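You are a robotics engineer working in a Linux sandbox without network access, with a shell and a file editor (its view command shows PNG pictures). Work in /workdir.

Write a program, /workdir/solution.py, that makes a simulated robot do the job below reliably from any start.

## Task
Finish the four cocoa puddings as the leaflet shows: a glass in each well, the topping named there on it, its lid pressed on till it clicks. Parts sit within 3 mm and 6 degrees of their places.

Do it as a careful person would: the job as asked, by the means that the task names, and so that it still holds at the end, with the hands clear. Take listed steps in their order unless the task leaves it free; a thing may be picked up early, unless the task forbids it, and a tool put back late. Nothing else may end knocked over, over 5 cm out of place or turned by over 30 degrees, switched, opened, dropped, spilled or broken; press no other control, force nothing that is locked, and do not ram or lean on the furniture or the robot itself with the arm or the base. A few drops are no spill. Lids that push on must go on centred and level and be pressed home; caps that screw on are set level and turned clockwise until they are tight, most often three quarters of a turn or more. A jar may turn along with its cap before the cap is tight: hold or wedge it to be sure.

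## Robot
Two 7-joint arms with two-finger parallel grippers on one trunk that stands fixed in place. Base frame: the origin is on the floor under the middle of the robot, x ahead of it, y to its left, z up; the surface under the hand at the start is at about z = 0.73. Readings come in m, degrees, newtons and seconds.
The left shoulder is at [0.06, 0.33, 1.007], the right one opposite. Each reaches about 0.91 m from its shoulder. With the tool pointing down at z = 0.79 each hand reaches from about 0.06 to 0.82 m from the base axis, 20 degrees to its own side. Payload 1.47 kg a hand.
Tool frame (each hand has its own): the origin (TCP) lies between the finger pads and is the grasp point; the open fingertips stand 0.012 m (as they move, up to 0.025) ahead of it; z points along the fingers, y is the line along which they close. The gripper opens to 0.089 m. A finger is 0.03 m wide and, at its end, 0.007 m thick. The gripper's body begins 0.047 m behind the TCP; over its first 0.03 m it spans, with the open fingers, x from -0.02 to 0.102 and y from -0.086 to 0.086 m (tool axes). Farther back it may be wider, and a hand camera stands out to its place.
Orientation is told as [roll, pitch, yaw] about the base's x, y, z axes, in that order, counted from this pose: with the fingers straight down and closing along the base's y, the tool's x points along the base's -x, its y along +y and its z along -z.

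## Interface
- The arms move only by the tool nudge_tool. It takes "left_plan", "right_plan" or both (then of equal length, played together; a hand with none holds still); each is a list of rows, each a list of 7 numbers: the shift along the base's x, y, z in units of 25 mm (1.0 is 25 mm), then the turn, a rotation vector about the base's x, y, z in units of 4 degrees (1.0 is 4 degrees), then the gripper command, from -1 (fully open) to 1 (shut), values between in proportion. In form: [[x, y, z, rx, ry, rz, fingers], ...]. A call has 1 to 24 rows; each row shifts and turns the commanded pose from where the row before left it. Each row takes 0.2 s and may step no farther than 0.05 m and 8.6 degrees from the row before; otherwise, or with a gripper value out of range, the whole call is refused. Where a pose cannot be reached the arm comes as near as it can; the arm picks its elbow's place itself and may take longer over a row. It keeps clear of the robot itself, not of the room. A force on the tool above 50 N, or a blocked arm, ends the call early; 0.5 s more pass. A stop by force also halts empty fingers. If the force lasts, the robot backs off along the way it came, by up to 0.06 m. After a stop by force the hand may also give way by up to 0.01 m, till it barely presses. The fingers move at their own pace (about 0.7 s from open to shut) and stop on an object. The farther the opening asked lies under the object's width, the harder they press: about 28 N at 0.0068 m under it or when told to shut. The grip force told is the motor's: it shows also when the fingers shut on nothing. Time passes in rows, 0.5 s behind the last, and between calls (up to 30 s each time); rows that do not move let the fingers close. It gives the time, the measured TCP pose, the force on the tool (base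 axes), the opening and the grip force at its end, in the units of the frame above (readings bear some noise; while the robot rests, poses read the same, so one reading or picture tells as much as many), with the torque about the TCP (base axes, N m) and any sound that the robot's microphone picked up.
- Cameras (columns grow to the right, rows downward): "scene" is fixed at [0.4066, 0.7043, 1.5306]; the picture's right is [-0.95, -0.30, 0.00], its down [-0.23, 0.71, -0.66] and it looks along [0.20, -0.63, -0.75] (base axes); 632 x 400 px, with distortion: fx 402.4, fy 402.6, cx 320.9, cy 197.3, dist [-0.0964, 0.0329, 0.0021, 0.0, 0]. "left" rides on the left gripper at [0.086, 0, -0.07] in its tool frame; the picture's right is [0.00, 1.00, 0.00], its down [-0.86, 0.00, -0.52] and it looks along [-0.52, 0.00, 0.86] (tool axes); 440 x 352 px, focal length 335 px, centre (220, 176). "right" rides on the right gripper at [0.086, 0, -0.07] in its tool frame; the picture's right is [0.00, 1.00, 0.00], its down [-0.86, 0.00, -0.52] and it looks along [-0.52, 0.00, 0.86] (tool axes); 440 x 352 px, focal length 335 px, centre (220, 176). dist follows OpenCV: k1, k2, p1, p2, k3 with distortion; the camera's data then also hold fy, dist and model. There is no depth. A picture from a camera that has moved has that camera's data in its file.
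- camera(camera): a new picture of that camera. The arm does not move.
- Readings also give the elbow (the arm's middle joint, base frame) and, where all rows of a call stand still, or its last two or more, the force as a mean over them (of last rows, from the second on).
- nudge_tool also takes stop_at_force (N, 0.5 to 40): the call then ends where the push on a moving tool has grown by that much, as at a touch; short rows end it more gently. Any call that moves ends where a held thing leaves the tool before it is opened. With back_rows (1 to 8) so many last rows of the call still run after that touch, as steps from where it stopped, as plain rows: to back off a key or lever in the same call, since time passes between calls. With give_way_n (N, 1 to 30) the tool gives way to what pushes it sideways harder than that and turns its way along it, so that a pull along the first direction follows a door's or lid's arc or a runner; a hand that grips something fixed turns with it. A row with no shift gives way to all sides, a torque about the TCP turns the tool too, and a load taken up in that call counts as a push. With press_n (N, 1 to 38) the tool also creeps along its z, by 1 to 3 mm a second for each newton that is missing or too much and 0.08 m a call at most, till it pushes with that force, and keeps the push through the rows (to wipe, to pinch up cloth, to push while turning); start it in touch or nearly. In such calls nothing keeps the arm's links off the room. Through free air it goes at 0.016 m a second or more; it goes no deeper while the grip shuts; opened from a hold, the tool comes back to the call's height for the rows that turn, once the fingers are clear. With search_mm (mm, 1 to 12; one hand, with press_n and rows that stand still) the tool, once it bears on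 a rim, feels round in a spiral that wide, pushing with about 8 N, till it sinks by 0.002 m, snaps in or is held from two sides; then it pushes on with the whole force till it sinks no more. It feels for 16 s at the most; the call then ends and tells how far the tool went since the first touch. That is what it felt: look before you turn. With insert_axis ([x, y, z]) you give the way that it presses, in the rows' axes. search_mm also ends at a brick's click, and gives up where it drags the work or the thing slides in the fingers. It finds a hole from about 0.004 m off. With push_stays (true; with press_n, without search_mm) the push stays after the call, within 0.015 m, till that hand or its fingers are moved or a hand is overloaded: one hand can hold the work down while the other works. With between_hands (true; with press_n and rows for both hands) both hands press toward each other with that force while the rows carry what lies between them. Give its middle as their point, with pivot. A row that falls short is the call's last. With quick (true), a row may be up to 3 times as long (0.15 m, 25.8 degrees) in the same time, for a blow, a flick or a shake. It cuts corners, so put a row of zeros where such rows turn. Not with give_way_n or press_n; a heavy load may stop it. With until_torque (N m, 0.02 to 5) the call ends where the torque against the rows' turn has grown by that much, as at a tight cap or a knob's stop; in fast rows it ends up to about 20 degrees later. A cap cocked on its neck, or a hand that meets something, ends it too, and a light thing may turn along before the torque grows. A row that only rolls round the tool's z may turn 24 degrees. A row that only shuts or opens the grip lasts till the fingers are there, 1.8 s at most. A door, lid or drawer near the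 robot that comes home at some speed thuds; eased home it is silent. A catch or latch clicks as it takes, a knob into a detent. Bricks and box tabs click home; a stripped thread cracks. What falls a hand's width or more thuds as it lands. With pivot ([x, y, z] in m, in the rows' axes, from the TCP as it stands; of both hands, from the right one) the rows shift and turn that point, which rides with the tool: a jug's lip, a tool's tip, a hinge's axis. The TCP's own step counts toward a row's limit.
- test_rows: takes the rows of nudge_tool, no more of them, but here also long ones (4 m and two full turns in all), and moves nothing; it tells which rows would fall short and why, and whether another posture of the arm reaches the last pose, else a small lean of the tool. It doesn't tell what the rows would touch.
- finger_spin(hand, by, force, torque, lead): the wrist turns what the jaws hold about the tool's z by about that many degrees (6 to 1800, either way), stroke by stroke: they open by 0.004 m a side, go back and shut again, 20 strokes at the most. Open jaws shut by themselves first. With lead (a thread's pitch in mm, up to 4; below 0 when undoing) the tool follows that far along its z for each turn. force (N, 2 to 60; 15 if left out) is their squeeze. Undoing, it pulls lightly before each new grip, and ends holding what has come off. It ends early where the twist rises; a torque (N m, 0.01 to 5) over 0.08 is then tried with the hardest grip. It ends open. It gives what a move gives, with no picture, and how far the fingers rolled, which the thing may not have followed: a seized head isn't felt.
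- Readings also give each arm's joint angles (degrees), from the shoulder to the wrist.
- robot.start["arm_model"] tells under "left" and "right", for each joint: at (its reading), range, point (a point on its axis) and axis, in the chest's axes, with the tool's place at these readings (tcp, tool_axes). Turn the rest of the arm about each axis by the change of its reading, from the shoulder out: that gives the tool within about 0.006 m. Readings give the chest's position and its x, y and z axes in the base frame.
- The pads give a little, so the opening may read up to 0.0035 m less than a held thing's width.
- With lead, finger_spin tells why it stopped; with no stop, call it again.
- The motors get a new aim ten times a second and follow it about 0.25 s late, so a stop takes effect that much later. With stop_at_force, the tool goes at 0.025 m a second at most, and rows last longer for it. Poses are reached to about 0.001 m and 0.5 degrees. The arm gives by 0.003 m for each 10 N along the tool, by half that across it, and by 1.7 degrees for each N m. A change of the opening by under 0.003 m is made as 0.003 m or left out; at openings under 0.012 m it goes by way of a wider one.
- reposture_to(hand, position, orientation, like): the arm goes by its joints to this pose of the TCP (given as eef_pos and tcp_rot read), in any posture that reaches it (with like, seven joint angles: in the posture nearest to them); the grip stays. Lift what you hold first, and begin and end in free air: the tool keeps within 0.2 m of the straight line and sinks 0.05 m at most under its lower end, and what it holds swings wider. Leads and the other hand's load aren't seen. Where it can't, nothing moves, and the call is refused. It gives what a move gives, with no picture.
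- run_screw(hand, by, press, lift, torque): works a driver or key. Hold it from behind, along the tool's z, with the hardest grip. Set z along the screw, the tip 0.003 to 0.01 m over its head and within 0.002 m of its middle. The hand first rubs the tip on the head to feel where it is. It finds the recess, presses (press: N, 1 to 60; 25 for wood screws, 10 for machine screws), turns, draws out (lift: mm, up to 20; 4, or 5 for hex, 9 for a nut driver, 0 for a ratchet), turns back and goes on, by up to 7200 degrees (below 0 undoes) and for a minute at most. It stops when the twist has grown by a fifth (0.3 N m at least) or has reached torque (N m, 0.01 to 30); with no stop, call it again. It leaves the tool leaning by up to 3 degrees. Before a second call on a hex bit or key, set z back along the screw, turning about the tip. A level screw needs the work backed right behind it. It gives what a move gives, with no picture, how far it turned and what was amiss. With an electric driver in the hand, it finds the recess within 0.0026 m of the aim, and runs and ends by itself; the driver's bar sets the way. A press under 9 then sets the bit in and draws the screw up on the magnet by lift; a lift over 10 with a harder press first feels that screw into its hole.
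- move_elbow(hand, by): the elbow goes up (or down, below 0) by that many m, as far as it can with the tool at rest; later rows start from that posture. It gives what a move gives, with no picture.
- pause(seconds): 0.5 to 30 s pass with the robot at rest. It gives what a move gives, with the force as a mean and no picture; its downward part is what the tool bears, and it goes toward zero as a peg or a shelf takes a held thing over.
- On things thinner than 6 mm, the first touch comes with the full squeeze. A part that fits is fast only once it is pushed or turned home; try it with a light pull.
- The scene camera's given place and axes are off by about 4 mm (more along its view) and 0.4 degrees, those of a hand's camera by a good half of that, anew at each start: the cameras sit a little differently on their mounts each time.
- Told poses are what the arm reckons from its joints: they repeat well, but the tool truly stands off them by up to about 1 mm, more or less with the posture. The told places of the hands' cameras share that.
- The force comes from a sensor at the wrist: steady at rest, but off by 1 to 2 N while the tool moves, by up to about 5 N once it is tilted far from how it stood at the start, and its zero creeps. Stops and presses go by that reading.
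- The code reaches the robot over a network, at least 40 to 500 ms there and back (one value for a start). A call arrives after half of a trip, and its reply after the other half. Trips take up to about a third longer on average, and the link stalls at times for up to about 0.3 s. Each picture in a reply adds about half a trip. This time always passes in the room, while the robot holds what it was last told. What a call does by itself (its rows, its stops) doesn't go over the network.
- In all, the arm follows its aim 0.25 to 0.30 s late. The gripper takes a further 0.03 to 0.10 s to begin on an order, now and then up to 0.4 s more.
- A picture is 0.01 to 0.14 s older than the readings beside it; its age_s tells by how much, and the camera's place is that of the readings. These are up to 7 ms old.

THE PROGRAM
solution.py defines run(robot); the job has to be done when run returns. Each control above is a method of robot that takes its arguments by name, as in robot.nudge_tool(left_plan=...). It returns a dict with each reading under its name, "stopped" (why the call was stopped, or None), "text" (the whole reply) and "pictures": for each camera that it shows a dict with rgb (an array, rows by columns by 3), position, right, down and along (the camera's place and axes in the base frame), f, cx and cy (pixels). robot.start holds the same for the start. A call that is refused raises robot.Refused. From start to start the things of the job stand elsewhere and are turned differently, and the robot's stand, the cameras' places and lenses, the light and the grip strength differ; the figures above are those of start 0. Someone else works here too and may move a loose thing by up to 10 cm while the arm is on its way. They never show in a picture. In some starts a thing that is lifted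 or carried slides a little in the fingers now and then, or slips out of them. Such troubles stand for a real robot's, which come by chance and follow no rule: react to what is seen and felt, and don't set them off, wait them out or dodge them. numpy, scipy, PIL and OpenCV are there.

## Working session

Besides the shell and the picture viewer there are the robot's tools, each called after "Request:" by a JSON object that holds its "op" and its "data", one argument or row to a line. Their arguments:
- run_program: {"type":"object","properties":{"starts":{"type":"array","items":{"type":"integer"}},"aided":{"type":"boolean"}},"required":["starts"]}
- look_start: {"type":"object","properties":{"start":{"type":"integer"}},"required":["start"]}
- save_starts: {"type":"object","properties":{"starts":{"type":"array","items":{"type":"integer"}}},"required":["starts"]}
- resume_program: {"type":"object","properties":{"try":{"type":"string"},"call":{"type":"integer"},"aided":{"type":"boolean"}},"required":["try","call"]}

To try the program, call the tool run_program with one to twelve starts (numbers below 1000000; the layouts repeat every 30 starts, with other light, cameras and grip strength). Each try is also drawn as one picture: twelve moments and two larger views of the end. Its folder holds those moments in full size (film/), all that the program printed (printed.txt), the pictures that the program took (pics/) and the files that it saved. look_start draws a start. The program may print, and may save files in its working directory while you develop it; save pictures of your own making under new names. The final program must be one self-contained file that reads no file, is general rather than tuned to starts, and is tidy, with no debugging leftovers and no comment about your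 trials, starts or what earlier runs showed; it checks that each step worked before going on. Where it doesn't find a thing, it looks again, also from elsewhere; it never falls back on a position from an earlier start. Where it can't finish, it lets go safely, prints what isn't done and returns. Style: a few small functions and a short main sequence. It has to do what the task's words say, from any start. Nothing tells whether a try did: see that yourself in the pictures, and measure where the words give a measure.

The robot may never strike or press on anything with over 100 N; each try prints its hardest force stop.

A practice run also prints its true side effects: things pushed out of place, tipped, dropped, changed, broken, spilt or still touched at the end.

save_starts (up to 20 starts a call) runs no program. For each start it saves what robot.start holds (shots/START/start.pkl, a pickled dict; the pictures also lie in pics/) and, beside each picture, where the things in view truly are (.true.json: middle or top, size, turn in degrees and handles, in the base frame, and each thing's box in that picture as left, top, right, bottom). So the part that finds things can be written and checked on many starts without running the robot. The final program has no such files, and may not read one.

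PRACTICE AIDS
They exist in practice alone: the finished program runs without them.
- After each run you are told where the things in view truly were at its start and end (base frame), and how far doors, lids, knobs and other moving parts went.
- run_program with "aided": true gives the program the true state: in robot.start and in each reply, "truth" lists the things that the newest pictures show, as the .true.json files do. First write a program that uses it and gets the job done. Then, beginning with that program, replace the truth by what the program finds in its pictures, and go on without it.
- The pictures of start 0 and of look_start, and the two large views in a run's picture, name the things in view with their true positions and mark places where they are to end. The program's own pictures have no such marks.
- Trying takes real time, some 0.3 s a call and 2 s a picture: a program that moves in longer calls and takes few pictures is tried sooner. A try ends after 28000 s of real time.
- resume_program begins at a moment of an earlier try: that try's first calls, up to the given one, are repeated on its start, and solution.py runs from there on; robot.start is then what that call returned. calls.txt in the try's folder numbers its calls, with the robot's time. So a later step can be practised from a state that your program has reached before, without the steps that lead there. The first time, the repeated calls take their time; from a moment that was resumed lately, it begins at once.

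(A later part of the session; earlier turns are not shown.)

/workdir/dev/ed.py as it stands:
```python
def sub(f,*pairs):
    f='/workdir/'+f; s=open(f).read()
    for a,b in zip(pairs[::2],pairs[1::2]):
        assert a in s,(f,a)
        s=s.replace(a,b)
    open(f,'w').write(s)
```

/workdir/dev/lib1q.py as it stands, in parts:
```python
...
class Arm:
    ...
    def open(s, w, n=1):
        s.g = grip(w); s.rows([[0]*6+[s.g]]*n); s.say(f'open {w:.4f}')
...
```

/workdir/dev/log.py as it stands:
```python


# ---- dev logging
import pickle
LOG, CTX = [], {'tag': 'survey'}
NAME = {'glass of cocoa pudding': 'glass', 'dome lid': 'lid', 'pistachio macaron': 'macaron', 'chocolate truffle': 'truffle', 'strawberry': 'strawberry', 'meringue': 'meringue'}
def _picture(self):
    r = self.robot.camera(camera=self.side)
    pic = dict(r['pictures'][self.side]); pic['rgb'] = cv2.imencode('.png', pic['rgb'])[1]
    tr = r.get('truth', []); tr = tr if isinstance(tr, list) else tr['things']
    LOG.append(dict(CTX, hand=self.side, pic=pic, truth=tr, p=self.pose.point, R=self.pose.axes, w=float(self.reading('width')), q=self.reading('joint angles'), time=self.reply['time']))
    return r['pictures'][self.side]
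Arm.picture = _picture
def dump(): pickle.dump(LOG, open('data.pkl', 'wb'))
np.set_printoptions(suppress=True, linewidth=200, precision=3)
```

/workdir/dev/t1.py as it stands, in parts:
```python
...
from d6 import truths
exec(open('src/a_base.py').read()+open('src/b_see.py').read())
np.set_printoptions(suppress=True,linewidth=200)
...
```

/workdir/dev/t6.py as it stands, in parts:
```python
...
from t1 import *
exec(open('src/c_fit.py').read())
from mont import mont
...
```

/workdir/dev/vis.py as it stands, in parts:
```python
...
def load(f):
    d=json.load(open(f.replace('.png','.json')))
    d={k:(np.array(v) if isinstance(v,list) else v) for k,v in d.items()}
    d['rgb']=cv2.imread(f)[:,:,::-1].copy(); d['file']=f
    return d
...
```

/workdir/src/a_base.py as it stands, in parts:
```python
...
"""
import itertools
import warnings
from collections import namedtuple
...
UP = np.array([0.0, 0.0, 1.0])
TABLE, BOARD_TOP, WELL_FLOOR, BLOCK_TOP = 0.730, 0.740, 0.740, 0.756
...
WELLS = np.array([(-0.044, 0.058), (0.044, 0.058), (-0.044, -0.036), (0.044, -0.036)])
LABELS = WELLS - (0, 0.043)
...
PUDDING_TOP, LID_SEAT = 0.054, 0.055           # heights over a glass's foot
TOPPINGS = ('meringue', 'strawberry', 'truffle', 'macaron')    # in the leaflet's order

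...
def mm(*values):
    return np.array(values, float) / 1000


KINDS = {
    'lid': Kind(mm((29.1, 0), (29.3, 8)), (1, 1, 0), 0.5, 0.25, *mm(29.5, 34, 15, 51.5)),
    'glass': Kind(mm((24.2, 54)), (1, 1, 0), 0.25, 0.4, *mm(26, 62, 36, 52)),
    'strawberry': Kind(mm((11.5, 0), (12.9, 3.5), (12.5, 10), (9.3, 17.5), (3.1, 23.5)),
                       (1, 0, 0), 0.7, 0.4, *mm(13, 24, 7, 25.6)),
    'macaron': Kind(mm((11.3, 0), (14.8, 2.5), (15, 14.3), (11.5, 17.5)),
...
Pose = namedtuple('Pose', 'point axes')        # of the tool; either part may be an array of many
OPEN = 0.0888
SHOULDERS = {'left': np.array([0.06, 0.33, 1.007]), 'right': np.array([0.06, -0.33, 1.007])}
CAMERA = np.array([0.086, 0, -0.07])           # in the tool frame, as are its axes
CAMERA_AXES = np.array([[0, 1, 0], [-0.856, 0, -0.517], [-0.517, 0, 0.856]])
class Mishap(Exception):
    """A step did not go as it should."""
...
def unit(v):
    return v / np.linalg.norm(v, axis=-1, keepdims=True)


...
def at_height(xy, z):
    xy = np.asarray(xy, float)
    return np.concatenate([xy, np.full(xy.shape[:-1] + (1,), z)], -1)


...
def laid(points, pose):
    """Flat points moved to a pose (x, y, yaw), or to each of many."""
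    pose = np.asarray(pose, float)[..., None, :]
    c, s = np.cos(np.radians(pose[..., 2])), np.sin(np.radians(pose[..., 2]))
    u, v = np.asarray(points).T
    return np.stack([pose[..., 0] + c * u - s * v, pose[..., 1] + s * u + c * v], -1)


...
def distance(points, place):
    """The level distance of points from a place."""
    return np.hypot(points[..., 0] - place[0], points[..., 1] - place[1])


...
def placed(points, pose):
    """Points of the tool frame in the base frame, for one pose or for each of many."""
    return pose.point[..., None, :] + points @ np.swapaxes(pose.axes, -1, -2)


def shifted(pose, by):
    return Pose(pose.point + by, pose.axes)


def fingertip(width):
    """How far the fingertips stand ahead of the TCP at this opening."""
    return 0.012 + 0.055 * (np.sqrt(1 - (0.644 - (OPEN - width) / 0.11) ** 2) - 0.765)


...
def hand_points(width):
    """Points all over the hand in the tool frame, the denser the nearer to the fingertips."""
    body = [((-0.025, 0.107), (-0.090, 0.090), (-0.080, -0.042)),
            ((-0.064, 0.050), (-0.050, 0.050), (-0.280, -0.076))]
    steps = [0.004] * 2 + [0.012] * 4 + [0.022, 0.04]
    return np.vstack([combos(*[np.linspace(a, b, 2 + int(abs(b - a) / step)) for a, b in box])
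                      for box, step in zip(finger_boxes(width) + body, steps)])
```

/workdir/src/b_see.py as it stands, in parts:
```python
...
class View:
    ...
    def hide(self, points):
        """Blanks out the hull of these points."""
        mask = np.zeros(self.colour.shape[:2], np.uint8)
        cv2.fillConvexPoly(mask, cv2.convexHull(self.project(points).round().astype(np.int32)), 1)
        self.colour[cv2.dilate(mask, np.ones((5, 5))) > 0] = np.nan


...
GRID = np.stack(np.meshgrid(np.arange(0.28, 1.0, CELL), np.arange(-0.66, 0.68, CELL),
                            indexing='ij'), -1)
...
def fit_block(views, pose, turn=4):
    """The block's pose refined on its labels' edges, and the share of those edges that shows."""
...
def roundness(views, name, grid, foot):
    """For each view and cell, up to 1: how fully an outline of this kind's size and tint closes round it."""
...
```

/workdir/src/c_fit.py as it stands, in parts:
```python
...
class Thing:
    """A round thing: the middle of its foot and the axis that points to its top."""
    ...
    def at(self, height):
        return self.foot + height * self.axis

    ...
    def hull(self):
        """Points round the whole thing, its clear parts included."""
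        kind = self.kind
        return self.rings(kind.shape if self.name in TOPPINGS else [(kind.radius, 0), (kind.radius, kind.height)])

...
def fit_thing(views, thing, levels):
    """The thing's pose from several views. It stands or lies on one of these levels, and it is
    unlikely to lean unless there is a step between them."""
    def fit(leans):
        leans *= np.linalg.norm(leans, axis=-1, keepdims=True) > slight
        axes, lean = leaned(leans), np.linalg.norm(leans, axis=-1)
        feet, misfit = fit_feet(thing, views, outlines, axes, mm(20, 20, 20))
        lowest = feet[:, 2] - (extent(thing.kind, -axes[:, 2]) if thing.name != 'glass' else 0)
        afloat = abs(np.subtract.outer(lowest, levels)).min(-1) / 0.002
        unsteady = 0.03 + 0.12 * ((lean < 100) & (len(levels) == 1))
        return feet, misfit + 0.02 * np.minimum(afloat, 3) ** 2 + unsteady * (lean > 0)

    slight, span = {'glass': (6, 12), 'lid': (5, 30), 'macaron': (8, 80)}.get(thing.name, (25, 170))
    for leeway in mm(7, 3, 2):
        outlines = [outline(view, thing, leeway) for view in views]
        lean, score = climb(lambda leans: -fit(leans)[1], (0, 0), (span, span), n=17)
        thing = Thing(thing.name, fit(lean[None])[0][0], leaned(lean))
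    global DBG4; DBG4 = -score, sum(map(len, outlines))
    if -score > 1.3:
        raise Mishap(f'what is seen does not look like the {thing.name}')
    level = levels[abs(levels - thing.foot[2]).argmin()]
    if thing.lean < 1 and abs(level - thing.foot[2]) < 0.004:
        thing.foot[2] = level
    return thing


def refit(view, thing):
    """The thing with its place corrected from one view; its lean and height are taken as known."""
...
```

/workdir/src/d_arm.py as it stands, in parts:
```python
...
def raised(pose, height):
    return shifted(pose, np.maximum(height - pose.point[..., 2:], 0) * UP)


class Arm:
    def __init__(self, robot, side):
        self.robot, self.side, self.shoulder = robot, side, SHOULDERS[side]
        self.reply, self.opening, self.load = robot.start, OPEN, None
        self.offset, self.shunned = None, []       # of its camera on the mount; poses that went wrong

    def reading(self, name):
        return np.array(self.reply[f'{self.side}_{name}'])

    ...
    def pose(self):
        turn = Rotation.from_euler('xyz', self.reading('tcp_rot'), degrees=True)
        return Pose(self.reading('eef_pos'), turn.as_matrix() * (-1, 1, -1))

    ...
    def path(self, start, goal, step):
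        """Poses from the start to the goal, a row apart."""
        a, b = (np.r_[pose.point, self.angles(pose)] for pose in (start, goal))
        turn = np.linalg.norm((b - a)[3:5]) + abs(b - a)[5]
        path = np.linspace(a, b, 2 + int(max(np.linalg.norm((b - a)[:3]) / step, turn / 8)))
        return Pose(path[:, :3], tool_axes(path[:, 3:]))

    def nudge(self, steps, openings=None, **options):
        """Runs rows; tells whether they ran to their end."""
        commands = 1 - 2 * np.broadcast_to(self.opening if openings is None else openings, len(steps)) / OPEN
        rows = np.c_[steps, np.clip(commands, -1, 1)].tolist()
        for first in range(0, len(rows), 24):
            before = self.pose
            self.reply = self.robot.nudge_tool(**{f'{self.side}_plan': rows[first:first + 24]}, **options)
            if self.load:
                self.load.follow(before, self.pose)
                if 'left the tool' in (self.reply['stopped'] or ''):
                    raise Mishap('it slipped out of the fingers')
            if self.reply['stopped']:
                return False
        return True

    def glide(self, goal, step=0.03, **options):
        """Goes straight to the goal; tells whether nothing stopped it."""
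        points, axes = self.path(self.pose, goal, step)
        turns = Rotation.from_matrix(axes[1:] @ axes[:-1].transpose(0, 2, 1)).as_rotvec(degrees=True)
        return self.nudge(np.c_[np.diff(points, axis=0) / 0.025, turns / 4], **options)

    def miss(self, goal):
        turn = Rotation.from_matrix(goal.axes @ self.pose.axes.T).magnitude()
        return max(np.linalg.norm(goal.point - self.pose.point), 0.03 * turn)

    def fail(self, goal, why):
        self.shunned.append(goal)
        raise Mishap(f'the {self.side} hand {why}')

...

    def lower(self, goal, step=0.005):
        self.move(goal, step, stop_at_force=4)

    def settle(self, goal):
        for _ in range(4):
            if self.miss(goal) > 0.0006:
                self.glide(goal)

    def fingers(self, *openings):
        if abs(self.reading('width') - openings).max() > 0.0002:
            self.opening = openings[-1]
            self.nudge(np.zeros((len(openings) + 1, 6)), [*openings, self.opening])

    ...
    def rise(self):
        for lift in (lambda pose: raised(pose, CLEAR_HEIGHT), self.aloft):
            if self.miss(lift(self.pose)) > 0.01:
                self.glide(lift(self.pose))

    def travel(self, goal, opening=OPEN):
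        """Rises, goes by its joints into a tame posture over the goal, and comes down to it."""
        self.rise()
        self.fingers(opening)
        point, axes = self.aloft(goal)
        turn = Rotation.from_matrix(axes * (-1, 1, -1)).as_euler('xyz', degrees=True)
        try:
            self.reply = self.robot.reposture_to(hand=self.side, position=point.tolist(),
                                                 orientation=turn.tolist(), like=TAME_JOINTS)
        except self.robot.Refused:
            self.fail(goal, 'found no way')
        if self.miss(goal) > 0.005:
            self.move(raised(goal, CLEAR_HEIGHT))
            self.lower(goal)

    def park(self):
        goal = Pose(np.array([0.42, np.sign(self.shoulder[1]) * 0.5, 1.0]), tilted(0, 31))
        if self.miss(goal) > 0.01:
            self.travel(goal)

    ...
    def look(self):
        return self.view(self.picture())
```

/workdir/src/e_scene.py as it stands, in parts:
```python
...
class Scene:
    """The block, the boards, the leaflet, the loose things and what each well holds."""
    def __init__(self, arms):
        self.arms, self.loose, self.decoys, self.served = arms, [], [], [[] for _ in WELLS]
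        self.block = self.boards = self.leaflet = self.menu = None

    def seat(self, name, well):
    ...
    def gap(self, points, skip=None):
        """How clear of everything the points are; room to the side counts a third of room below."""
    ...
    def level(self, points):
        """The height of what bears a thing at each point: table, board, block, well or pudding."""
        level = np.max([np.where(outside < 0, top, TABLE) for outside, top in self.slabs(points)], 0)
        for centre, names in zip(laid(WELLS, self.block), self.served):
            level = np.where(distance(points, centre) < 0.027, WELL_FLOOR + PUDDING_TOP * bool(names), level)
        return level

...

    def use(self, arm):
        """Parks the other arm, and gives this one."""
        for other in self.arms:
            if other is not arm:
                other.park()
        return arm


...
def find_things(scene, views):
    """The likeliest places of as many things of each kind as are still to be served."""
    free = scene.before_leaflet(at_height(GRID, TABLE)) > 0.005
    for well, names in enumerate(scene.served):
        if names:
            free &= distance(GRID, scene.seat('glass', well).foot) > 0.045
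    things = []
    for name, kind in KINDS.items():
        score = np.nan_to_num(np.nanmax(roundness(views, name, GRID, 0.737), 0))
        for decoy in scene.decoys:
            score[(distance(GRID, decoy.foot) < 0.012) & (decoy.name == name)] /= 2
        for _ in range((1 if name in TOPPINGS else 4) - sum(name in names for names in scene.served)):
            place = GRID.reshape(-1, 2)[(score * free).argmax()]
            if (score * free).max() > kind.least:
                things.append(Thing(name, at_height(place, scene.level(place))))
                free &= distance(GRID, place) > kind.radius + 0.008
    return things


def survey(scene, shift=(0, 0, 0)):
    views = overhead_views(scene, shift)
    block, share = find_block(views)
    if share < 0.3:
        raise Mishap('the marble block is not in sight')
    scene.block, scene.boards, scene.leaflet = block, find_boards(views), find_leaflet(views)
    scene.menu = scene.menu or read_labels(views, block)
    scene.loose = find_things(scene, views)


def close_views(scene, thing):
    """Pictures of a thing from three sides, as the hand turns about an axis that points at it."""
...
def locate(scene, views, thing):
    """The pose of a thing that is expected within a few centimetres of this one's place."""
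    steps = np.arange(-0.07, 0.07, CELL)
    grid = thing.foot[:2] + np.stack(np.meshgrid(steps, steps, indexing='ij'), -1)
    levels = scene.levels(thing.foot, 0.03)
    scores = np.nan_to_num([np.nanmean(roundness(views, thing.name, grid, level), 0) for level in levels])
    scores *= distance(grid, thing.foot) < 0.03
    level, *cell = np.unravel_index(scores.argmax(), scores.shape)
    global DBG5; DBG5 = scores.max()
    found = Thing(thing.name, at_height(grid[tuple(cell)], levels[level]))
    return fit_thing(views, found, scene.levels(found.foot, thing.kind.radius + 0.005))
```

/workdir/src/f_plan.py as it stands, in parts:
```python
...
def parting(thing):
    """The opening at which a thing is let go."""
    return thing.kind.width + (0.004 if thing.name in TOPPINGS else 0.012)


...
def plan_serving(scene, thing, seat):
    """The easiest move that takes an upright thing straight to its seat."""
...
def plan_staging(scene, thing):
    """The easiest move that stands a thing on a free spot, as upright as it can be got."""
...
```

View /workdir/dev/m.png

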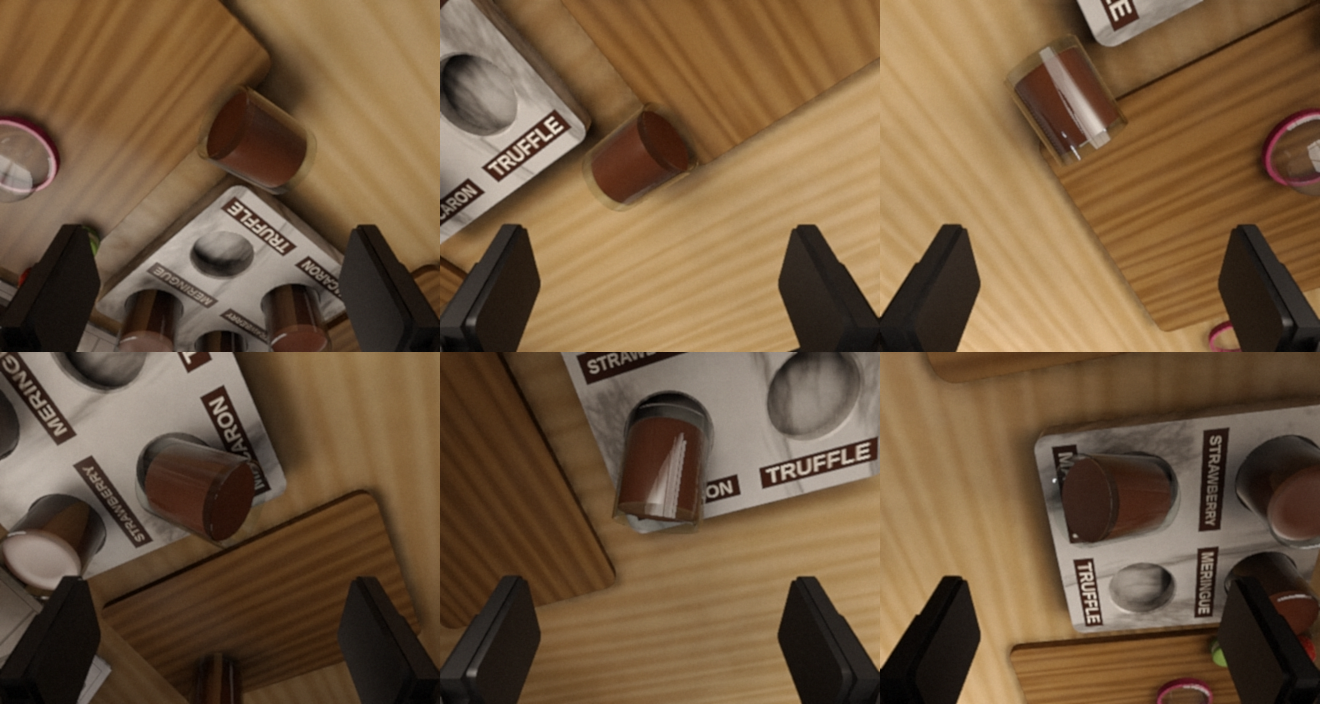

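```bash
cd /workdir && cat dev/ed.py && cat > src/g_job.py <<'E'


# ---------------------------------------------------------------- handling

def grip(arm, thing):
    """Closes on the thing; on soft food a little further each time, till it is just felt."""
    width = thing.kind.width
    if thing.name in TOPPINGS:
        for opening in width + np.arange(0.001, -0.003, -0.0003):
            arm.fingers(opening + 0.0035, opening)
            if arm.reading('grip_force') > 0.55:
                return True
        return False
    arm.fingers(width + 0.001, width - 0.003, width - 0.007)
    return arm.reading('grip_force') > 4


def pick(scene, move, thing):
    """Grips the thing, after a last look at it from between the fingers."""
    arm, grasp = scene.use(move.arm), move.grasp
    above = thing.hull()[:, 2].max() + 0.008 - placed(hand_points(move.opening), grasp)[:, 2].min()
    way_out = unit(UP - grasp.axes[2, 1] * grasp.axes[:, 1]) * above
    arm.travel(shifted(grasp, way_out), move.opening)
    seen = refit(arm.look(), thing)
    if not arm.creep(shifted(grasp, seen.foot - thing.foot), way_out):
        arm.fail(grasp, f'met something beside the {thing.name}')
    if not grip(arm, thing):
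        arm.fail(grasp, f'did not feel the {thing.name}')
    point, axes = arm.source = arm.pose
    thing.foot = seen.foot - axes[:, 1] * ((seen.at(thing.kind.waist) - point) @ axes[:, 1])
    arm.load = thing


def carry(scene, arm, *stops):
    """Lifts the load just high enough for the way over these poses, and takes it over the first."""
    start = arm.pose
    points = np.vstack([hand_points(arm.opening), (arm.load.hull() - SAG * UP - start.point) @ start.axes])
    for height in max(pose.point[2] for pose in (start, *stops)) + np.arange(0.02, 0.2, 0.005):
        route = [raised(pose, height) for pose in (start, *stops)]
        swept = [placed(points, arm.path(a, b, 0.015)) for a, b in itertools.pairwise(route)]
        if scene.gap(np.concatenate(swept), arm.load).min() > 0.005:
            break
    arm.move(route[0], 0.01)
    arm.move(route[1], 0.02)


def let_go(arm):
    thing, arm.load = arm.load, None
    arm.fingers(parting(thing))
    arm.glide(shifted(arm.pose, 0.03 * UP), step=0.006)


def set_down(scene, arm, release):
    carry(scene, arm, release)
    arm.glide(release, 0.003, stop_at_force=3)
    let_go(arm)


def set_aside(scene, thing):
    move = plan_staging(scene, thing)
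    if not np.isfinite(move.cost):
        raise Mishap(f'no hand can take the {thing.name} where it is')
    pick(scene, move, thing)
    set_down(scene, move.arm, move.release)


def press_home(arm):
    """Presses the lid down, and tells whether it clicked."""
    for force in (26, 36):
        arm.nudge(np.zeros((10, 6)), press_n=force, insert_axis=[0, 0, -1])
        if 'snap' in str(arm.reply.get('heard')):
            return True
    return False


def sighting(scene, release):
    """A pose near the release from which the camera sees the block's labels above what is held."""
    eye, ray = release.point + release.axes @ CAMERA, release.axes @ (CAMERA_AXES[2] - 0.2 * CAMERA_AXES[1])
    spot = eye + ray * (BLOCK_TOP - 0.05 - eye[2]) / ray[2]
    return shifted(release, at_height(laid(LABELS, scene.block).mean(0) - spot[:2], 0.015))


def put_in_place(scene, move, thing, well):
    """Takes the thing to its seat, with a last look at the block; tells whether it went home."""
    arm, axes = move.arm, move.release.axes
    pick(scene, move, thing)
    carry(scene, arm, sighting(scene, move.release), move.release)
    view = arm.look()
    view.hide(np.vstack([thing.hull(), thing.hull() - SAG * UP]))
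    scene.check_block([view])
    inside = (thing.foot - arm.pose.point) @ arm.pose.axes
    goal = Pose(scene.seat(thing.name, well).foot - axes @ inside, axes)
    arm.move(raised(goal, arm.pose.point[2]), 0.02)
    arm.creep(goal, 0.03 * UP)
    if thing.name == 'glass' and thing.foot[2] > WELL_FLOOR + SAG:
        arm.nudge(np.zeros((10, 6)), press_n=8, search_mm=6, insert_axis=[0, 0, -1])
    home = press_home(arm) if thing.name == 'lid' else True
    let_go(arm)
    return home


def back_off(scene):
    """After a mishap, each hand puts back what it still holds, opens and rises."""
    for arm in scene.arms:
        with contextlib.suppress(Mishap):
            if arm.load:
                set_down(scene, arm, arm.source)
        if arm.load:
            let_go(arm)
        arm.fingers(min(arm.opening + 0.008, OPEN))
        arm.rise()


# ---------------------------------------------------------------- the job

def find(scene, name, well):
    """The loose thing of this kind that is nearest to the well, measured from close by."""
    things = [thing for thing in scene.loose if thing.name == name]
    if not things:
        raise Mishap(f'no {name} is in sight')
    thing = min(things, key=lambda thing: distance(thing.foot, scene.seat(name, well).foot))
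    scene.decoys.append(Thing(name, thing.foot))
    views = close_views(scene, thing)
    found = locate(scene, views, thing)
    scene.decoys.pop()
    thing.foot, thing.axis = found.foot, found.axis
    if distance(thing.foot, scene.seat(name, well).foot) < 0.015:
        scene.check_block(views)
    return thing


def serve(scene, name, well):
    """Gets a thing of this kind to its seat at the well, and sees that it sits there."""
    home = name != 'lid'
    for staged in range(5):
        thing, seat = find(scene, name, well), scene.seat(name, well)
        off = np.linalg.norm(thing.foot - seat.foot)
        if home and thing.lean < 1 and off < TOLERANCE:
            scene.loose.remove(thing)
            scene.served[well].append(name)
            return
        move = plan_serving(scene, thing, seat) if thing.lean < 1 else None
        if move and move.cost < (50 if staged or off < 0.01 else 12):
            home = put_in_place(scene, move, thing, well)
        else:
            set_aside(scene, thing)
    raise Mishap(f'the {name} does not stay in its place')


def make_room(scene):
    """Sets aside the toppings that no hand could take once the glasses stand in the wells."""
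    later = copy.copy(scene)
    later.served = [['glass'] for _ in WELLS]
    for thing in scene.loose:
        if thing.name in TOPPINGS and min(distance(laid(WELLS, scene.block), thing.foot)) < 0.13:
            if plan_staging(later, thing).cost > 12:
                set_aside(scene, find(scene, thing.name, 0))


def attempt(scene, step, *arguments):
    """Tells whether a step could be done. After a mishap it starts over from a new survey."""
    for tries in range(6):
        try:
            if not scene.known:
                survey(scene, mm(25, 40, 0) * (0, 0, 1, -1)[tries % 4])
            step(scene, *arguments)
            return True
        except Mishap as mishap:
            print(f'Trying again: {mishap}')
            scene.known = False
            back_off(scene)
    return False


def run(robot):
    warnings.simplefilter('ignore')
    scene = Scene([Arm(robot, side) for side in SHOULDERS])
    attempt(scene, make_room)
    if scene.menu is None:
        return print('Not done: all four puddings')
    wells = np.argsort(-laid(WELLS, scene.block)[:, 0])
    steps = ([(0, 'glass', well) for well in wells] + [(1, name, scene.menu.index(name)) for name in TOPPINGS]
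             + [(2, 'lid', well) for well in wells])
    for layer, name, well in steps:
        if len(scene.served[well]) < layer or not attempt(scene, serve, name, well):
            print(f'Not done: the {name} of the {scene.menu[well]} pudding')
    for arm in scene.arms:
        with contextlib.suppress(Mishap):
            arm.park()
E
cat > /tmp/e.py <<'E'
import sys; sys.path.insert(0,'dev')
from ed import sub
sub('src/a_base.py','import itertools\n','import contextlib\nimport copy\nimport itertools\n',
"TOPPINGS = (","SAG = 0.010                                    # how far a load may slide down between the pads\nTOLERANCE = 0.0024                             # how far from its seat a thing may be measured\nTOPPINGS = (")
sub('src/d_arm.py',"""        self.reply, self.opening, self.load = robot.start, OPEN, None
""","""        self.reply, self.opening = robot.start, OPEN
        self.load = self.source = None             # what it holds, and the pose in which it took that
""",
"""                    raise Mishap('it slipped out of the fingers')""","""                    self.load = None
                    raise Mishap(f'the load slipped out of the {self.side} hand')""",
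"""    def lower(self, goal, step=0.005):
        self.move(goal, step, stop_at_force=4)

    def settle(self, goal):
        for _ in range(4):
            if self.miss(goal) > 0.0006:
                self.glide(goal)
""","""    def creep(self, goal, way_out):
        \"\"\"Comes in to the goal by stages that each correct the aim; tells whether it met nothing.\"\"\"
        force = self.reading('contact_force')
        for share in np.linspace(1, 0, 2 + int(np.linalg.norm(way_out) / 0.007)):
            stage = shifted(goal, share * way_out)
            if self.miss(stage) > 0.001 and not self.glide(stage, 0.002 + 0.002 * (share == 1), stop_at_force=3):
                return False
            if self.reading('contact_force')[2] > force[2] + 2.5:
                return False
        return True
""",
"            self.lower(goal)\n","            self.move(goal, 0.005, stop_at_force=4)\n")
sub('src/e_scene.py',"self.block = self.boards = self.leaflet = self.menu = None\n","self.block = self.boards = self.leaflet = self.menu = self.known = None\n",
"""    def use(self, arm):""","""    def check_block(self, views):
        block, share = fit_block(views, self.block, turn=0)
        if share < 0.15:
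            raise Mishap('the marble block is not where it was')
        self.block = block

    def use(self, arm):""",
"""    for well, names in enumerate(scene.served):
        if names:
            free &= distance(GRID, scene.seat('glass', well).foot) > 0.045
    things = []
    for name, kind in KINDS.items():
        score = np.nan_to_num(np.nanmax(roundness(views, name, GRID, 0.737), 0))
""","""    level, things = scene.level(GRID), []
    for name, kind in KINDS.items():
        score = np.zeros(level.shape)
        for foot in (0.737, BLOCK_TOP, WELL_FLOOR + PUDDING_TOP)[:2 + (name != 'glass' and any(scene.served))]:
            here = abs(level - foot) < 0.008
            score[here] = np.nan_to_num(np.nanmax(roundness(views, name, GRID, foot), 0))[here]
        for well, names in enumerate(scene.served):
            score[(distance(GRID, scene.seat(name, well).foot) < 0.045) & (name in names or 'lid' in names)] = 0
""",
"    scene.loose = find_things(scene, views)\n","    scene.loose, scene.known = find_things(scene, views), True\n",
"""    scores *= distance(grid, thing.foot) < 0.03
""","""    scores *= distance(grid, thing.foot) < 0.03
    for other in scene.things():
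        scores *= (other is thing or other.name != thing.name) | (distance(grid, other.foot) > thing.kind.radius)
""")
sub('src/c_fit.py',"'glass': (6, 12)","'glass': (9, 25)")
E
python3 /tmp/e.py
cat > dev/log2.py <<'E'

import time, traceback
OUT = []
def say(*a): OUT.append(' '.join(str(x) for x in a))
def ang(R): return (Rotation.from_matrix(R*(1,-1,-1)).as_euler('ZYX',degrees=True)*(1,-1,1)).round().astype(int)
def tru(thing):
    c = [t for t in (LOG[-1]['truth'] if LOG else []) if NAME.get(t['name']) == thing.name]
    if not c: return ''
    t = min(c, key=lambda t: np.linalg.norm(np.subtract(t['centre'], thing.middle)))
    return f"err {((thing.middle-t['centre'])*1000).round(1)} T{t['tilt']}"
def wrap(name, before=None, after=None):
    f = globals()[name]
    def g(*a, **k):
        if before: before(*a, **k)
        r = f(*a, **k)
        if after: after(r, *a, **k)
        return r
    globals()[name] = g
NCALL = [0]; ST = {}
def _ctx(tag, thing): CTX.clear(); CTX.update(tag=tag, name=thing.name, foot=thing.foot.copy(), axis=thing.axis.copy(), id=len(LOG))
wrap('survey', lambda *a: (CTX.clear(), CTX.update(tag='survey')), lambda r, sc, *a: say(f'SURVEY#{len(LOG)-12}', len(sc.loose), sc.block, ' '.join(f'{t.name[:3]}:{t.foot[0]*1000:.0f},{t.foot[1]*1000:.0f}' for t in sc.loose)))
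wrap('serve', lambda sc, n, w: say(f'== {n} well {w} t={max(a.reply["time"] for a in sc.arms)} call {NCALL[0]}'))
wrap('close_views', lambda sc, t: _ctx('close', t))
wrap('locate', None, lambda t, sc, v, t0: say(f' inspect#{len(LOG)-3} {LOG[-1]["hand"][0]} {t.foot} lean {t.lean:.0f} round {DBG5:.2f} mis {DBG4[0]:.2f} n{DBG4[1]}', tru(t)))
wrap('refit', None, lambda r, v, t: say(f'  refit#{len(LOG)-1} d {((r.foot-t.foot)*1000).round(1)[:2]} mis {DBG4[0]:.2f} n{DBG4[1]}', tru(r)))
def _fb(r, v, p, turn=4):
    if turn: return
    t = [t for t in LOG[-1]['truth'] if 'block' in t['name']]
    say(f'  block d {((r[0]-p)[:2]*1000).round(1)} share {r[1]:.2f}', f"err {((r[0][:2]-t[0]['centre'][:2])*1000).round(1)}" if t else '', 'held ' + tru(ST['arm'].load) if len(v) == 1 else '')
wrap('fit_block', None, _fb)
def _pick(sc, m, t):
    _ctx('near', t); ST['arm'] = m.arm; say(f'  MOVE call {NCALL[0]} cost {m.cost:.1f} {m.arm.side} {ang(m.grasp.axes)} -> {ang(m.release.axes)} at {m.release.point.round(2)} hold {((t.at(t.kind.waist)-m.grasp.point)@m.grasp.axes*1000-[0,0,fingertip(t.kind.width)*1000]).round()[::2]}')
def _picked(r, sc, m, t):
    ST.update(t=m.arm.reply['time'], p=m.arm.pose.point)
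    say(f'  gripped {m.arm.reading("width")*1000:.1f} {m.arm.reading("grip_force")}N q {m.arm.reading("joint angles").round().astype(int)}')
wrap('pick', _pick, _picked)
wrap('carry', None, lambda r, sc, arm, *a: (_ctx('held', arm.load), say(f'  carried foot z {arm.load.foot[2]:.3f} {arm.reading("width")*1000:.1f} {arm.reading("grip_force")}N')))
wrap('let_go', lambda arm: say(f'  let go foot {arm.load.foot.round(4)} lean {arm.load.lean:.0f} F {arm.reading("contact_force")} q {arm.reading("joint angles").round().astype(int)}'))
wrap('press_home', lambda arm: say(f'  press from {arm.load.foot.round(4)} F {arm.reading("contact_force")}'), lambda r, arm: r or say(f'  pressed {r}'))
def _found(t, sc, n, w):
    d = t.foot - sc.seat(n, w).foot
    if np.linalg.norm(d[:2]) < 0.015: say(f'  OFFSET {np.linalg.norm(d)*1000:.1f} {(d*1000).round(1)}')
wrap('find', None, _found)
wrap('plan_staging', None, lambda r, sc, t: say(f'  staging {t.name} cost {r.cost:.1f} way', DBG6[0], 'tilt', DBG6[1]))
_print = print
def print(*a): _print(*a); say('!!', *a, f'[call {NCALL[0]}]')
class _Robot:
    def __init__(s, r): s.r, s.start, s.Refused = r, r.start, r.Refused
    def __getattr__(s, n):
        def f(**k):
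            NCALL[0] += 1
            r = getattr(s.r, n)(**k)
            h = 'left' if 'left_plan' in k else 'right'
            if r.get('stopped') or r.get('heard') or 'search_mm' in k: say(f'   [{NCALL[0]}] {n}', (r.get('stopped') or '').replace('the force on the tool changed by as much as was asked', 'TOUCH')[:60], r.get('heard') or '', r.get(h + '_contact_force'), 'SEARCH' * ('search_mm' in k))
            if 'left the tool' in (r.get('stopped') or ''): say(f"   SLIP after {r['time']-ST['t']:.1f} s at", r[h + '_eef_pos'], 'from', ST['p'])
            return r
        return f
_run = run
def run(robot):
    try: _run(_Robot(robot))
    except BaseException:
        say(traceback.format_exc()); raise
    finally:
        say('calls', NCALL[0], 'pictures', len(LOG), 'cpu', round(time.process_time()))
        open('dev.txt', 'w').write('\n'.join(OUT) + '\n'); dump()
E
dev/build.sh dev/log.py dev/log2.py; python3 -c "import solution"; python3 dev/layouts.py 2>/dev/null | head -40 | cut -c1-200
```

```text
def sub(f,*pairs):
    f='/workdir/'+f; s=open(f).read()
    for a,b in zip(pairs[::2],pairs[1::2]):
        assert a in s,(f,a)
        s=s.replace(a,b)
    open(f,'w').write(s)
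START 0 [0.4269, 0.1785, 1.0033] [0.4297, -0.1716, 1.0225] [0.4066 0.7043 1.5306] [-0.0002, 0.0, 1.007]
   choco(0.712,-0.171,0.740) L(0.517,-0.199,0.740) L(0.589,-0.074,0.740) L(0.674,-0.098,0.740) L(0.703,-0.246,0.728,T11) GB(0.615,0.377,0.730,y-90) G(0.555,0.333,0.740) G(0.589,0.413,0.740) G(0.665,0.
START 1 [0.3879, 0.0563, 1.084] [0.4487, -0.3744, 1.0021] [0.3684 0.5763 1.4806] [-0.0, -0.0, 1.0071]
   choco(0.831,-0.327,0.730) L(0.573,-0.234,0.740) L(0.597,-0.419,0.730) L(0.665,-0.197,0.740) L(0.734,-0.294,0.740) G(0.599,0.266,0.740) G(0.611,0.179,0.740) G(0.696,0.188,0.740) G(0.708,0.281,0.740)
START 2 [0.4219, 0.1909, 1.0746] [0.4393, -0.144, 1.0022] [0.0864 1.2355 1.9197] [0.0, 0.0, 1.0071]
   choco(0.508,-0.322,0.730) L(0.615,-0.097,0.740) L(0.631,-0.214,0.740) L(0.680,-0.308,0.730) L(0.730,-0.098,0.740) GB(0.606,0.330,0.730,y-95) G(0.550,0.380,0.740) G(0.580,0.290,0.740) G(0.637,0.375,
START 3 [0.5269, 0.2321, 0.9937] [0.3765, -0.1097, 1.0756] [0.1786 0.6761 1.4676] [0.0, 0.0001, 1.0069]
   choco(0.662,0.013,0.740) L(0.540,-0.158,0.740) L(0.619,-0.266,0.730) L(0.633,-0.048,0.740) L(0.768,-0.232,0.729,T12) GB(0.610,0.377,0.730,y-89) G(0.550,0.420,0.740) G(0.551,0.332,0.740) G(0.629,0.3
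START 4 [0.4224, 0.1888, 1.0748] [0.4262, -0.1804, 1.0302] [0.2514 0.7875 1.3525] [0.0001, 0.0, 1.007]
   choco(0.509,-0.264,0.730) L(0.604,-0.040,0.740) L(0.664,-0.154,0.740) L(0.785,-0.208,0.729,T11) L(0.804,-0.114,0.730) GB(0.615,0.377,0.730,y-90) G(0.555,0.333,0.740) G(0.555,0.421,0.740) G(0.657,0.
START 5 [0.4385, 0.1476, 1.0031] [0.3528, -0.6034, 1.0808] [0.4082 0.7265 1.5031] [-0.0, 0.0002, 1.0069]
   choco(0.828,-0.248,0.730) L(0.643,-0.305,0.730) L(0.646,-0.200,0.740) L(0.665,-0.097,0.740) L(0.765,-0.044,0.740) GB(0.654,0.333,0.730,y-93) G(0.592,0.292,0.740) G(0.596,0.380,0.740) G(0.705,0.375,
START 6 [0.4185, 0.1982, 1.0822] [0.4446, -0.1285, 0.9834] [0.149  1.0063 1.6358] [0.0001, 0.0001, 1.007]
   choco(0.516,-0.241,0.730) L(0.506,-0.122,0.740) L(0.615,-0.048,0.740) L(0.674,-0.134,0.740) L(0.792,-0.165,0.729,T11) GB(0.604,0.380,0.730,y-94) G(0.541,0.341,0.740) G(0.547,0.429,0.740) G(0.650,0.
START 7 [0.4625, 0.6534, 1.0067] [0.5615, -0.3202, 1.0246] [0.39   0.7771 1.6458] [0.0001, -0.0, 1.007]
   choco(0.586,-0.113,0.740) L(0.634,-0.206,0.740) L(0.714,-0.315,0.730) L(0.715,-0.202,0.740) L(0.829,-0.242,0.740) G(0.658,0.290,0.740) G(0.663,0.377,0.740) G(0.773,0.371,0.740) G(0.780,0.279,0.740)
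START 8 [0.4279, 0.1764, 1.0234] [0.3275, -0.6289, 1.0548] [ 0.1659 -0.2902  2.2062] [0.0001, 0.0001, 1.0071]
   choco(0.640,-0.344,0.730) L(0.577,-0.165,0.740) L(0.663,-0.093,0.740) L(0.675,-0.196,0.740) L(0.714,-0.290,0.740) GB(0.631,0.272,0.730,y-92) G(0.572,0.318,0.740) G(0.582,0.226,0.740) G(0.682,0.314,
START 9 [0.416, 0.2027, 1.016] [0.4325, -0.1644, 0.9971] [0.4234 0.7781 1.3653] [-0.0001, 0.0001, 1.0072]
   choco(0.834,-0.181,0.730) L(0.661,-0.107,0.740) L(0.665,-0.202,0.740) L(0.750,-0.288,0.727,T13) L(0.758,-0.127,0.740) GB(0.662,0.327,0.730,y-94) G(0.599,0.287,0.740) G(0.605,0.374,0.740) G(0.674,0.
START 10 [0.4469, 0.122, 1.0586] [0.4701, -0.2391, 0.9811] [0.3035 0.6165 1.4524] [-0.0, 0.0001, 1.007]
   choco(0.475,-0.160,0.740) L(0.602,-0.242,0.740) L(0.603,-0.347,0.729,T11) L(0.696,-0.237,0.740) L(0.716,-0.337,0.728,T13) GB(0.625,0.267,0.730,y-90) G(0.565,0.311,0.740) G(0.566,0.223,0.740) G(0.67
START 11 [0.4774, 0.2409, 1.012] [0.3649, -0.1419, 1.0772] [0.3546 0.8722 1.4053] [0.0, -0.0001, 1.0069]
   choco(0.472,-0.009,0.740) L(0.615,0.003,0.740) L(0.630,-0.082,0.740) L(0.748,-0.191,0.729,T12) L(0.754,-0.088,0.740) GB(0.610,0.435,0.730,y-90) G(0.560,0.479,0.740) G(0.585,0.387,0.740) G(0.660,0.3
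START 12 [0.4455, 0.1246, 1.0147] [0.5731, -0.3047, 0.9974] [-0.1239  1.16    1.7393] [-0.0001, -0.0, 1.0068]
   choco(0.672,-0.132,0.740) L(0.643,-0.294,0.740) L(0.665,-0.198,0.740) L(0.671,-0.415,0.730) L(0.761,-0.273,0.740) GB(0.665,0.234,0.730,y-92) G(0.597,0.182,0.740) G(0.606,0.280,0.740) G(0.713,0.188,
START 13 [0.4452, 0.1262, 1.027] [0.4167, -0.2659, 1.0848] [ 0.2632 -1.0425  1.5827] [0.0002, 0.0, 1.0071]
   choco(0.561,-0.320,0.740) L(0.665,-0.302,0.740) L(0.665,-0.197,0.740) L(0.764,-0.330,0.740) L(0.765,-0.197,0.740) GB(0.681,0.221,0.730,y-90) G(0.621,0.264,0.740) G(0.647,0.184,0.740) G(0.702,0.262,
START 14 [0.4477, 0.1162, 0.9867] [0.4741, -0.3433, 1.0064] [0.4167 0.6346 1.4115] [-0.0, -0.0001, 1.0071]
   choco(0.758,-0.163,0.740) L(0.615,-0.302,0.740) L(0.654,-0.217,0.740) L(0.712,-0.392,0.729,T12) L(0.801,-0.263,0.730) GB(0.624,0.224,0.730,y-89) G(0.564,0.267,0.740) G(0.565,0.179,0.740) G(0.674,0.
START 15 [0.4057, 0.2227, 1.0848] [0.4333, -0.1631, 1.058] [0.425  0.7711 1.4439] [0.0001, 0.0001, 1.007]
   choco(0.636,0.063,0.722,T142) L(0.645,-0.057,0.740) L(0.654,-0.133,0.740) L(0.700,-0.259,0.729,T10) L(0.731,-0.010,0.740) G(0.607,0.328,0.740) G(0.616,0.407,0.740) G(0.692,0.326,0.740) G(0.719,0.41
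START 16 [0.44, 0.1431, 1.0648] [0.4277, -0.2777, 1.0617] [0.3492 0.6329 1.4097] [-0.0002, 0.0, 1.0071]
   choco(0.745,-0.030,0.730) L(0.522,-0.364,0.730) L(0.594,-0.238,0.740) L(0.615,-0.147,0.740) L(0.734,-0.114,0.740) GB(0.625,0.268,0.730,y-90) G(0.566,0.224,0.740) G(0.595,0.294,0.740) G(0.675,0.313,
START 17 [0.4226, 0.1891, 1.0851] [0.5696, -0.2857, 0.9993] [0.2107 1.0108 1.5612] [-0.0003, -0.0, 1.0071]
   choco(0.513,-0.322,0.730) L(0.596,-0.196,0.740) L(0.615,-0.097,0.740) L(0.734,-0.072,0.740) L(0.800,-0.184,0.730) GB(0.609,0.332,0.730,y-91) G(0.548,0.290,0.740) G(0.560,0.362,0.740) G(0.658,0.288,
START 18 [0.4091, 0.2162, 1.0839] [0.4351, -0.1575, 1.0028] [0.3793 0.5923 1.5328] [-0.0, -0.0, 1.0071]
   choco(0.778,-0.261,0.730) L(0.534,-0.322,0.730) L(0.641,-0.103,0.740) L(0.689,-0.203,0.740) L(0.807,-0.189,0.730) GB(0.614,0.330,0.730,y-88) G(0.542,0.295,0.740) G(0.553,0.372,0.740) G(0.636,0.278,
START 19 [0.4496, 0.1093, 1.0395] [0.4443, -0.2507, 1.0792] [0.158  0.553  1.3931] [-0.0, 0.0001, 1.0069]
   choco(0.778,-0.294,0.730) L(0.615,-0.147,0.740) L(0.647,-0.354,0.730) L(0.654,-0.237,0.740) L(0.715,-0.147,0.740) GB(0.631,0.271,0.730,y-89) G(0.570,0.313,0.740) G(0.572,0.225,0.740) G(0.649,0.305,
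```

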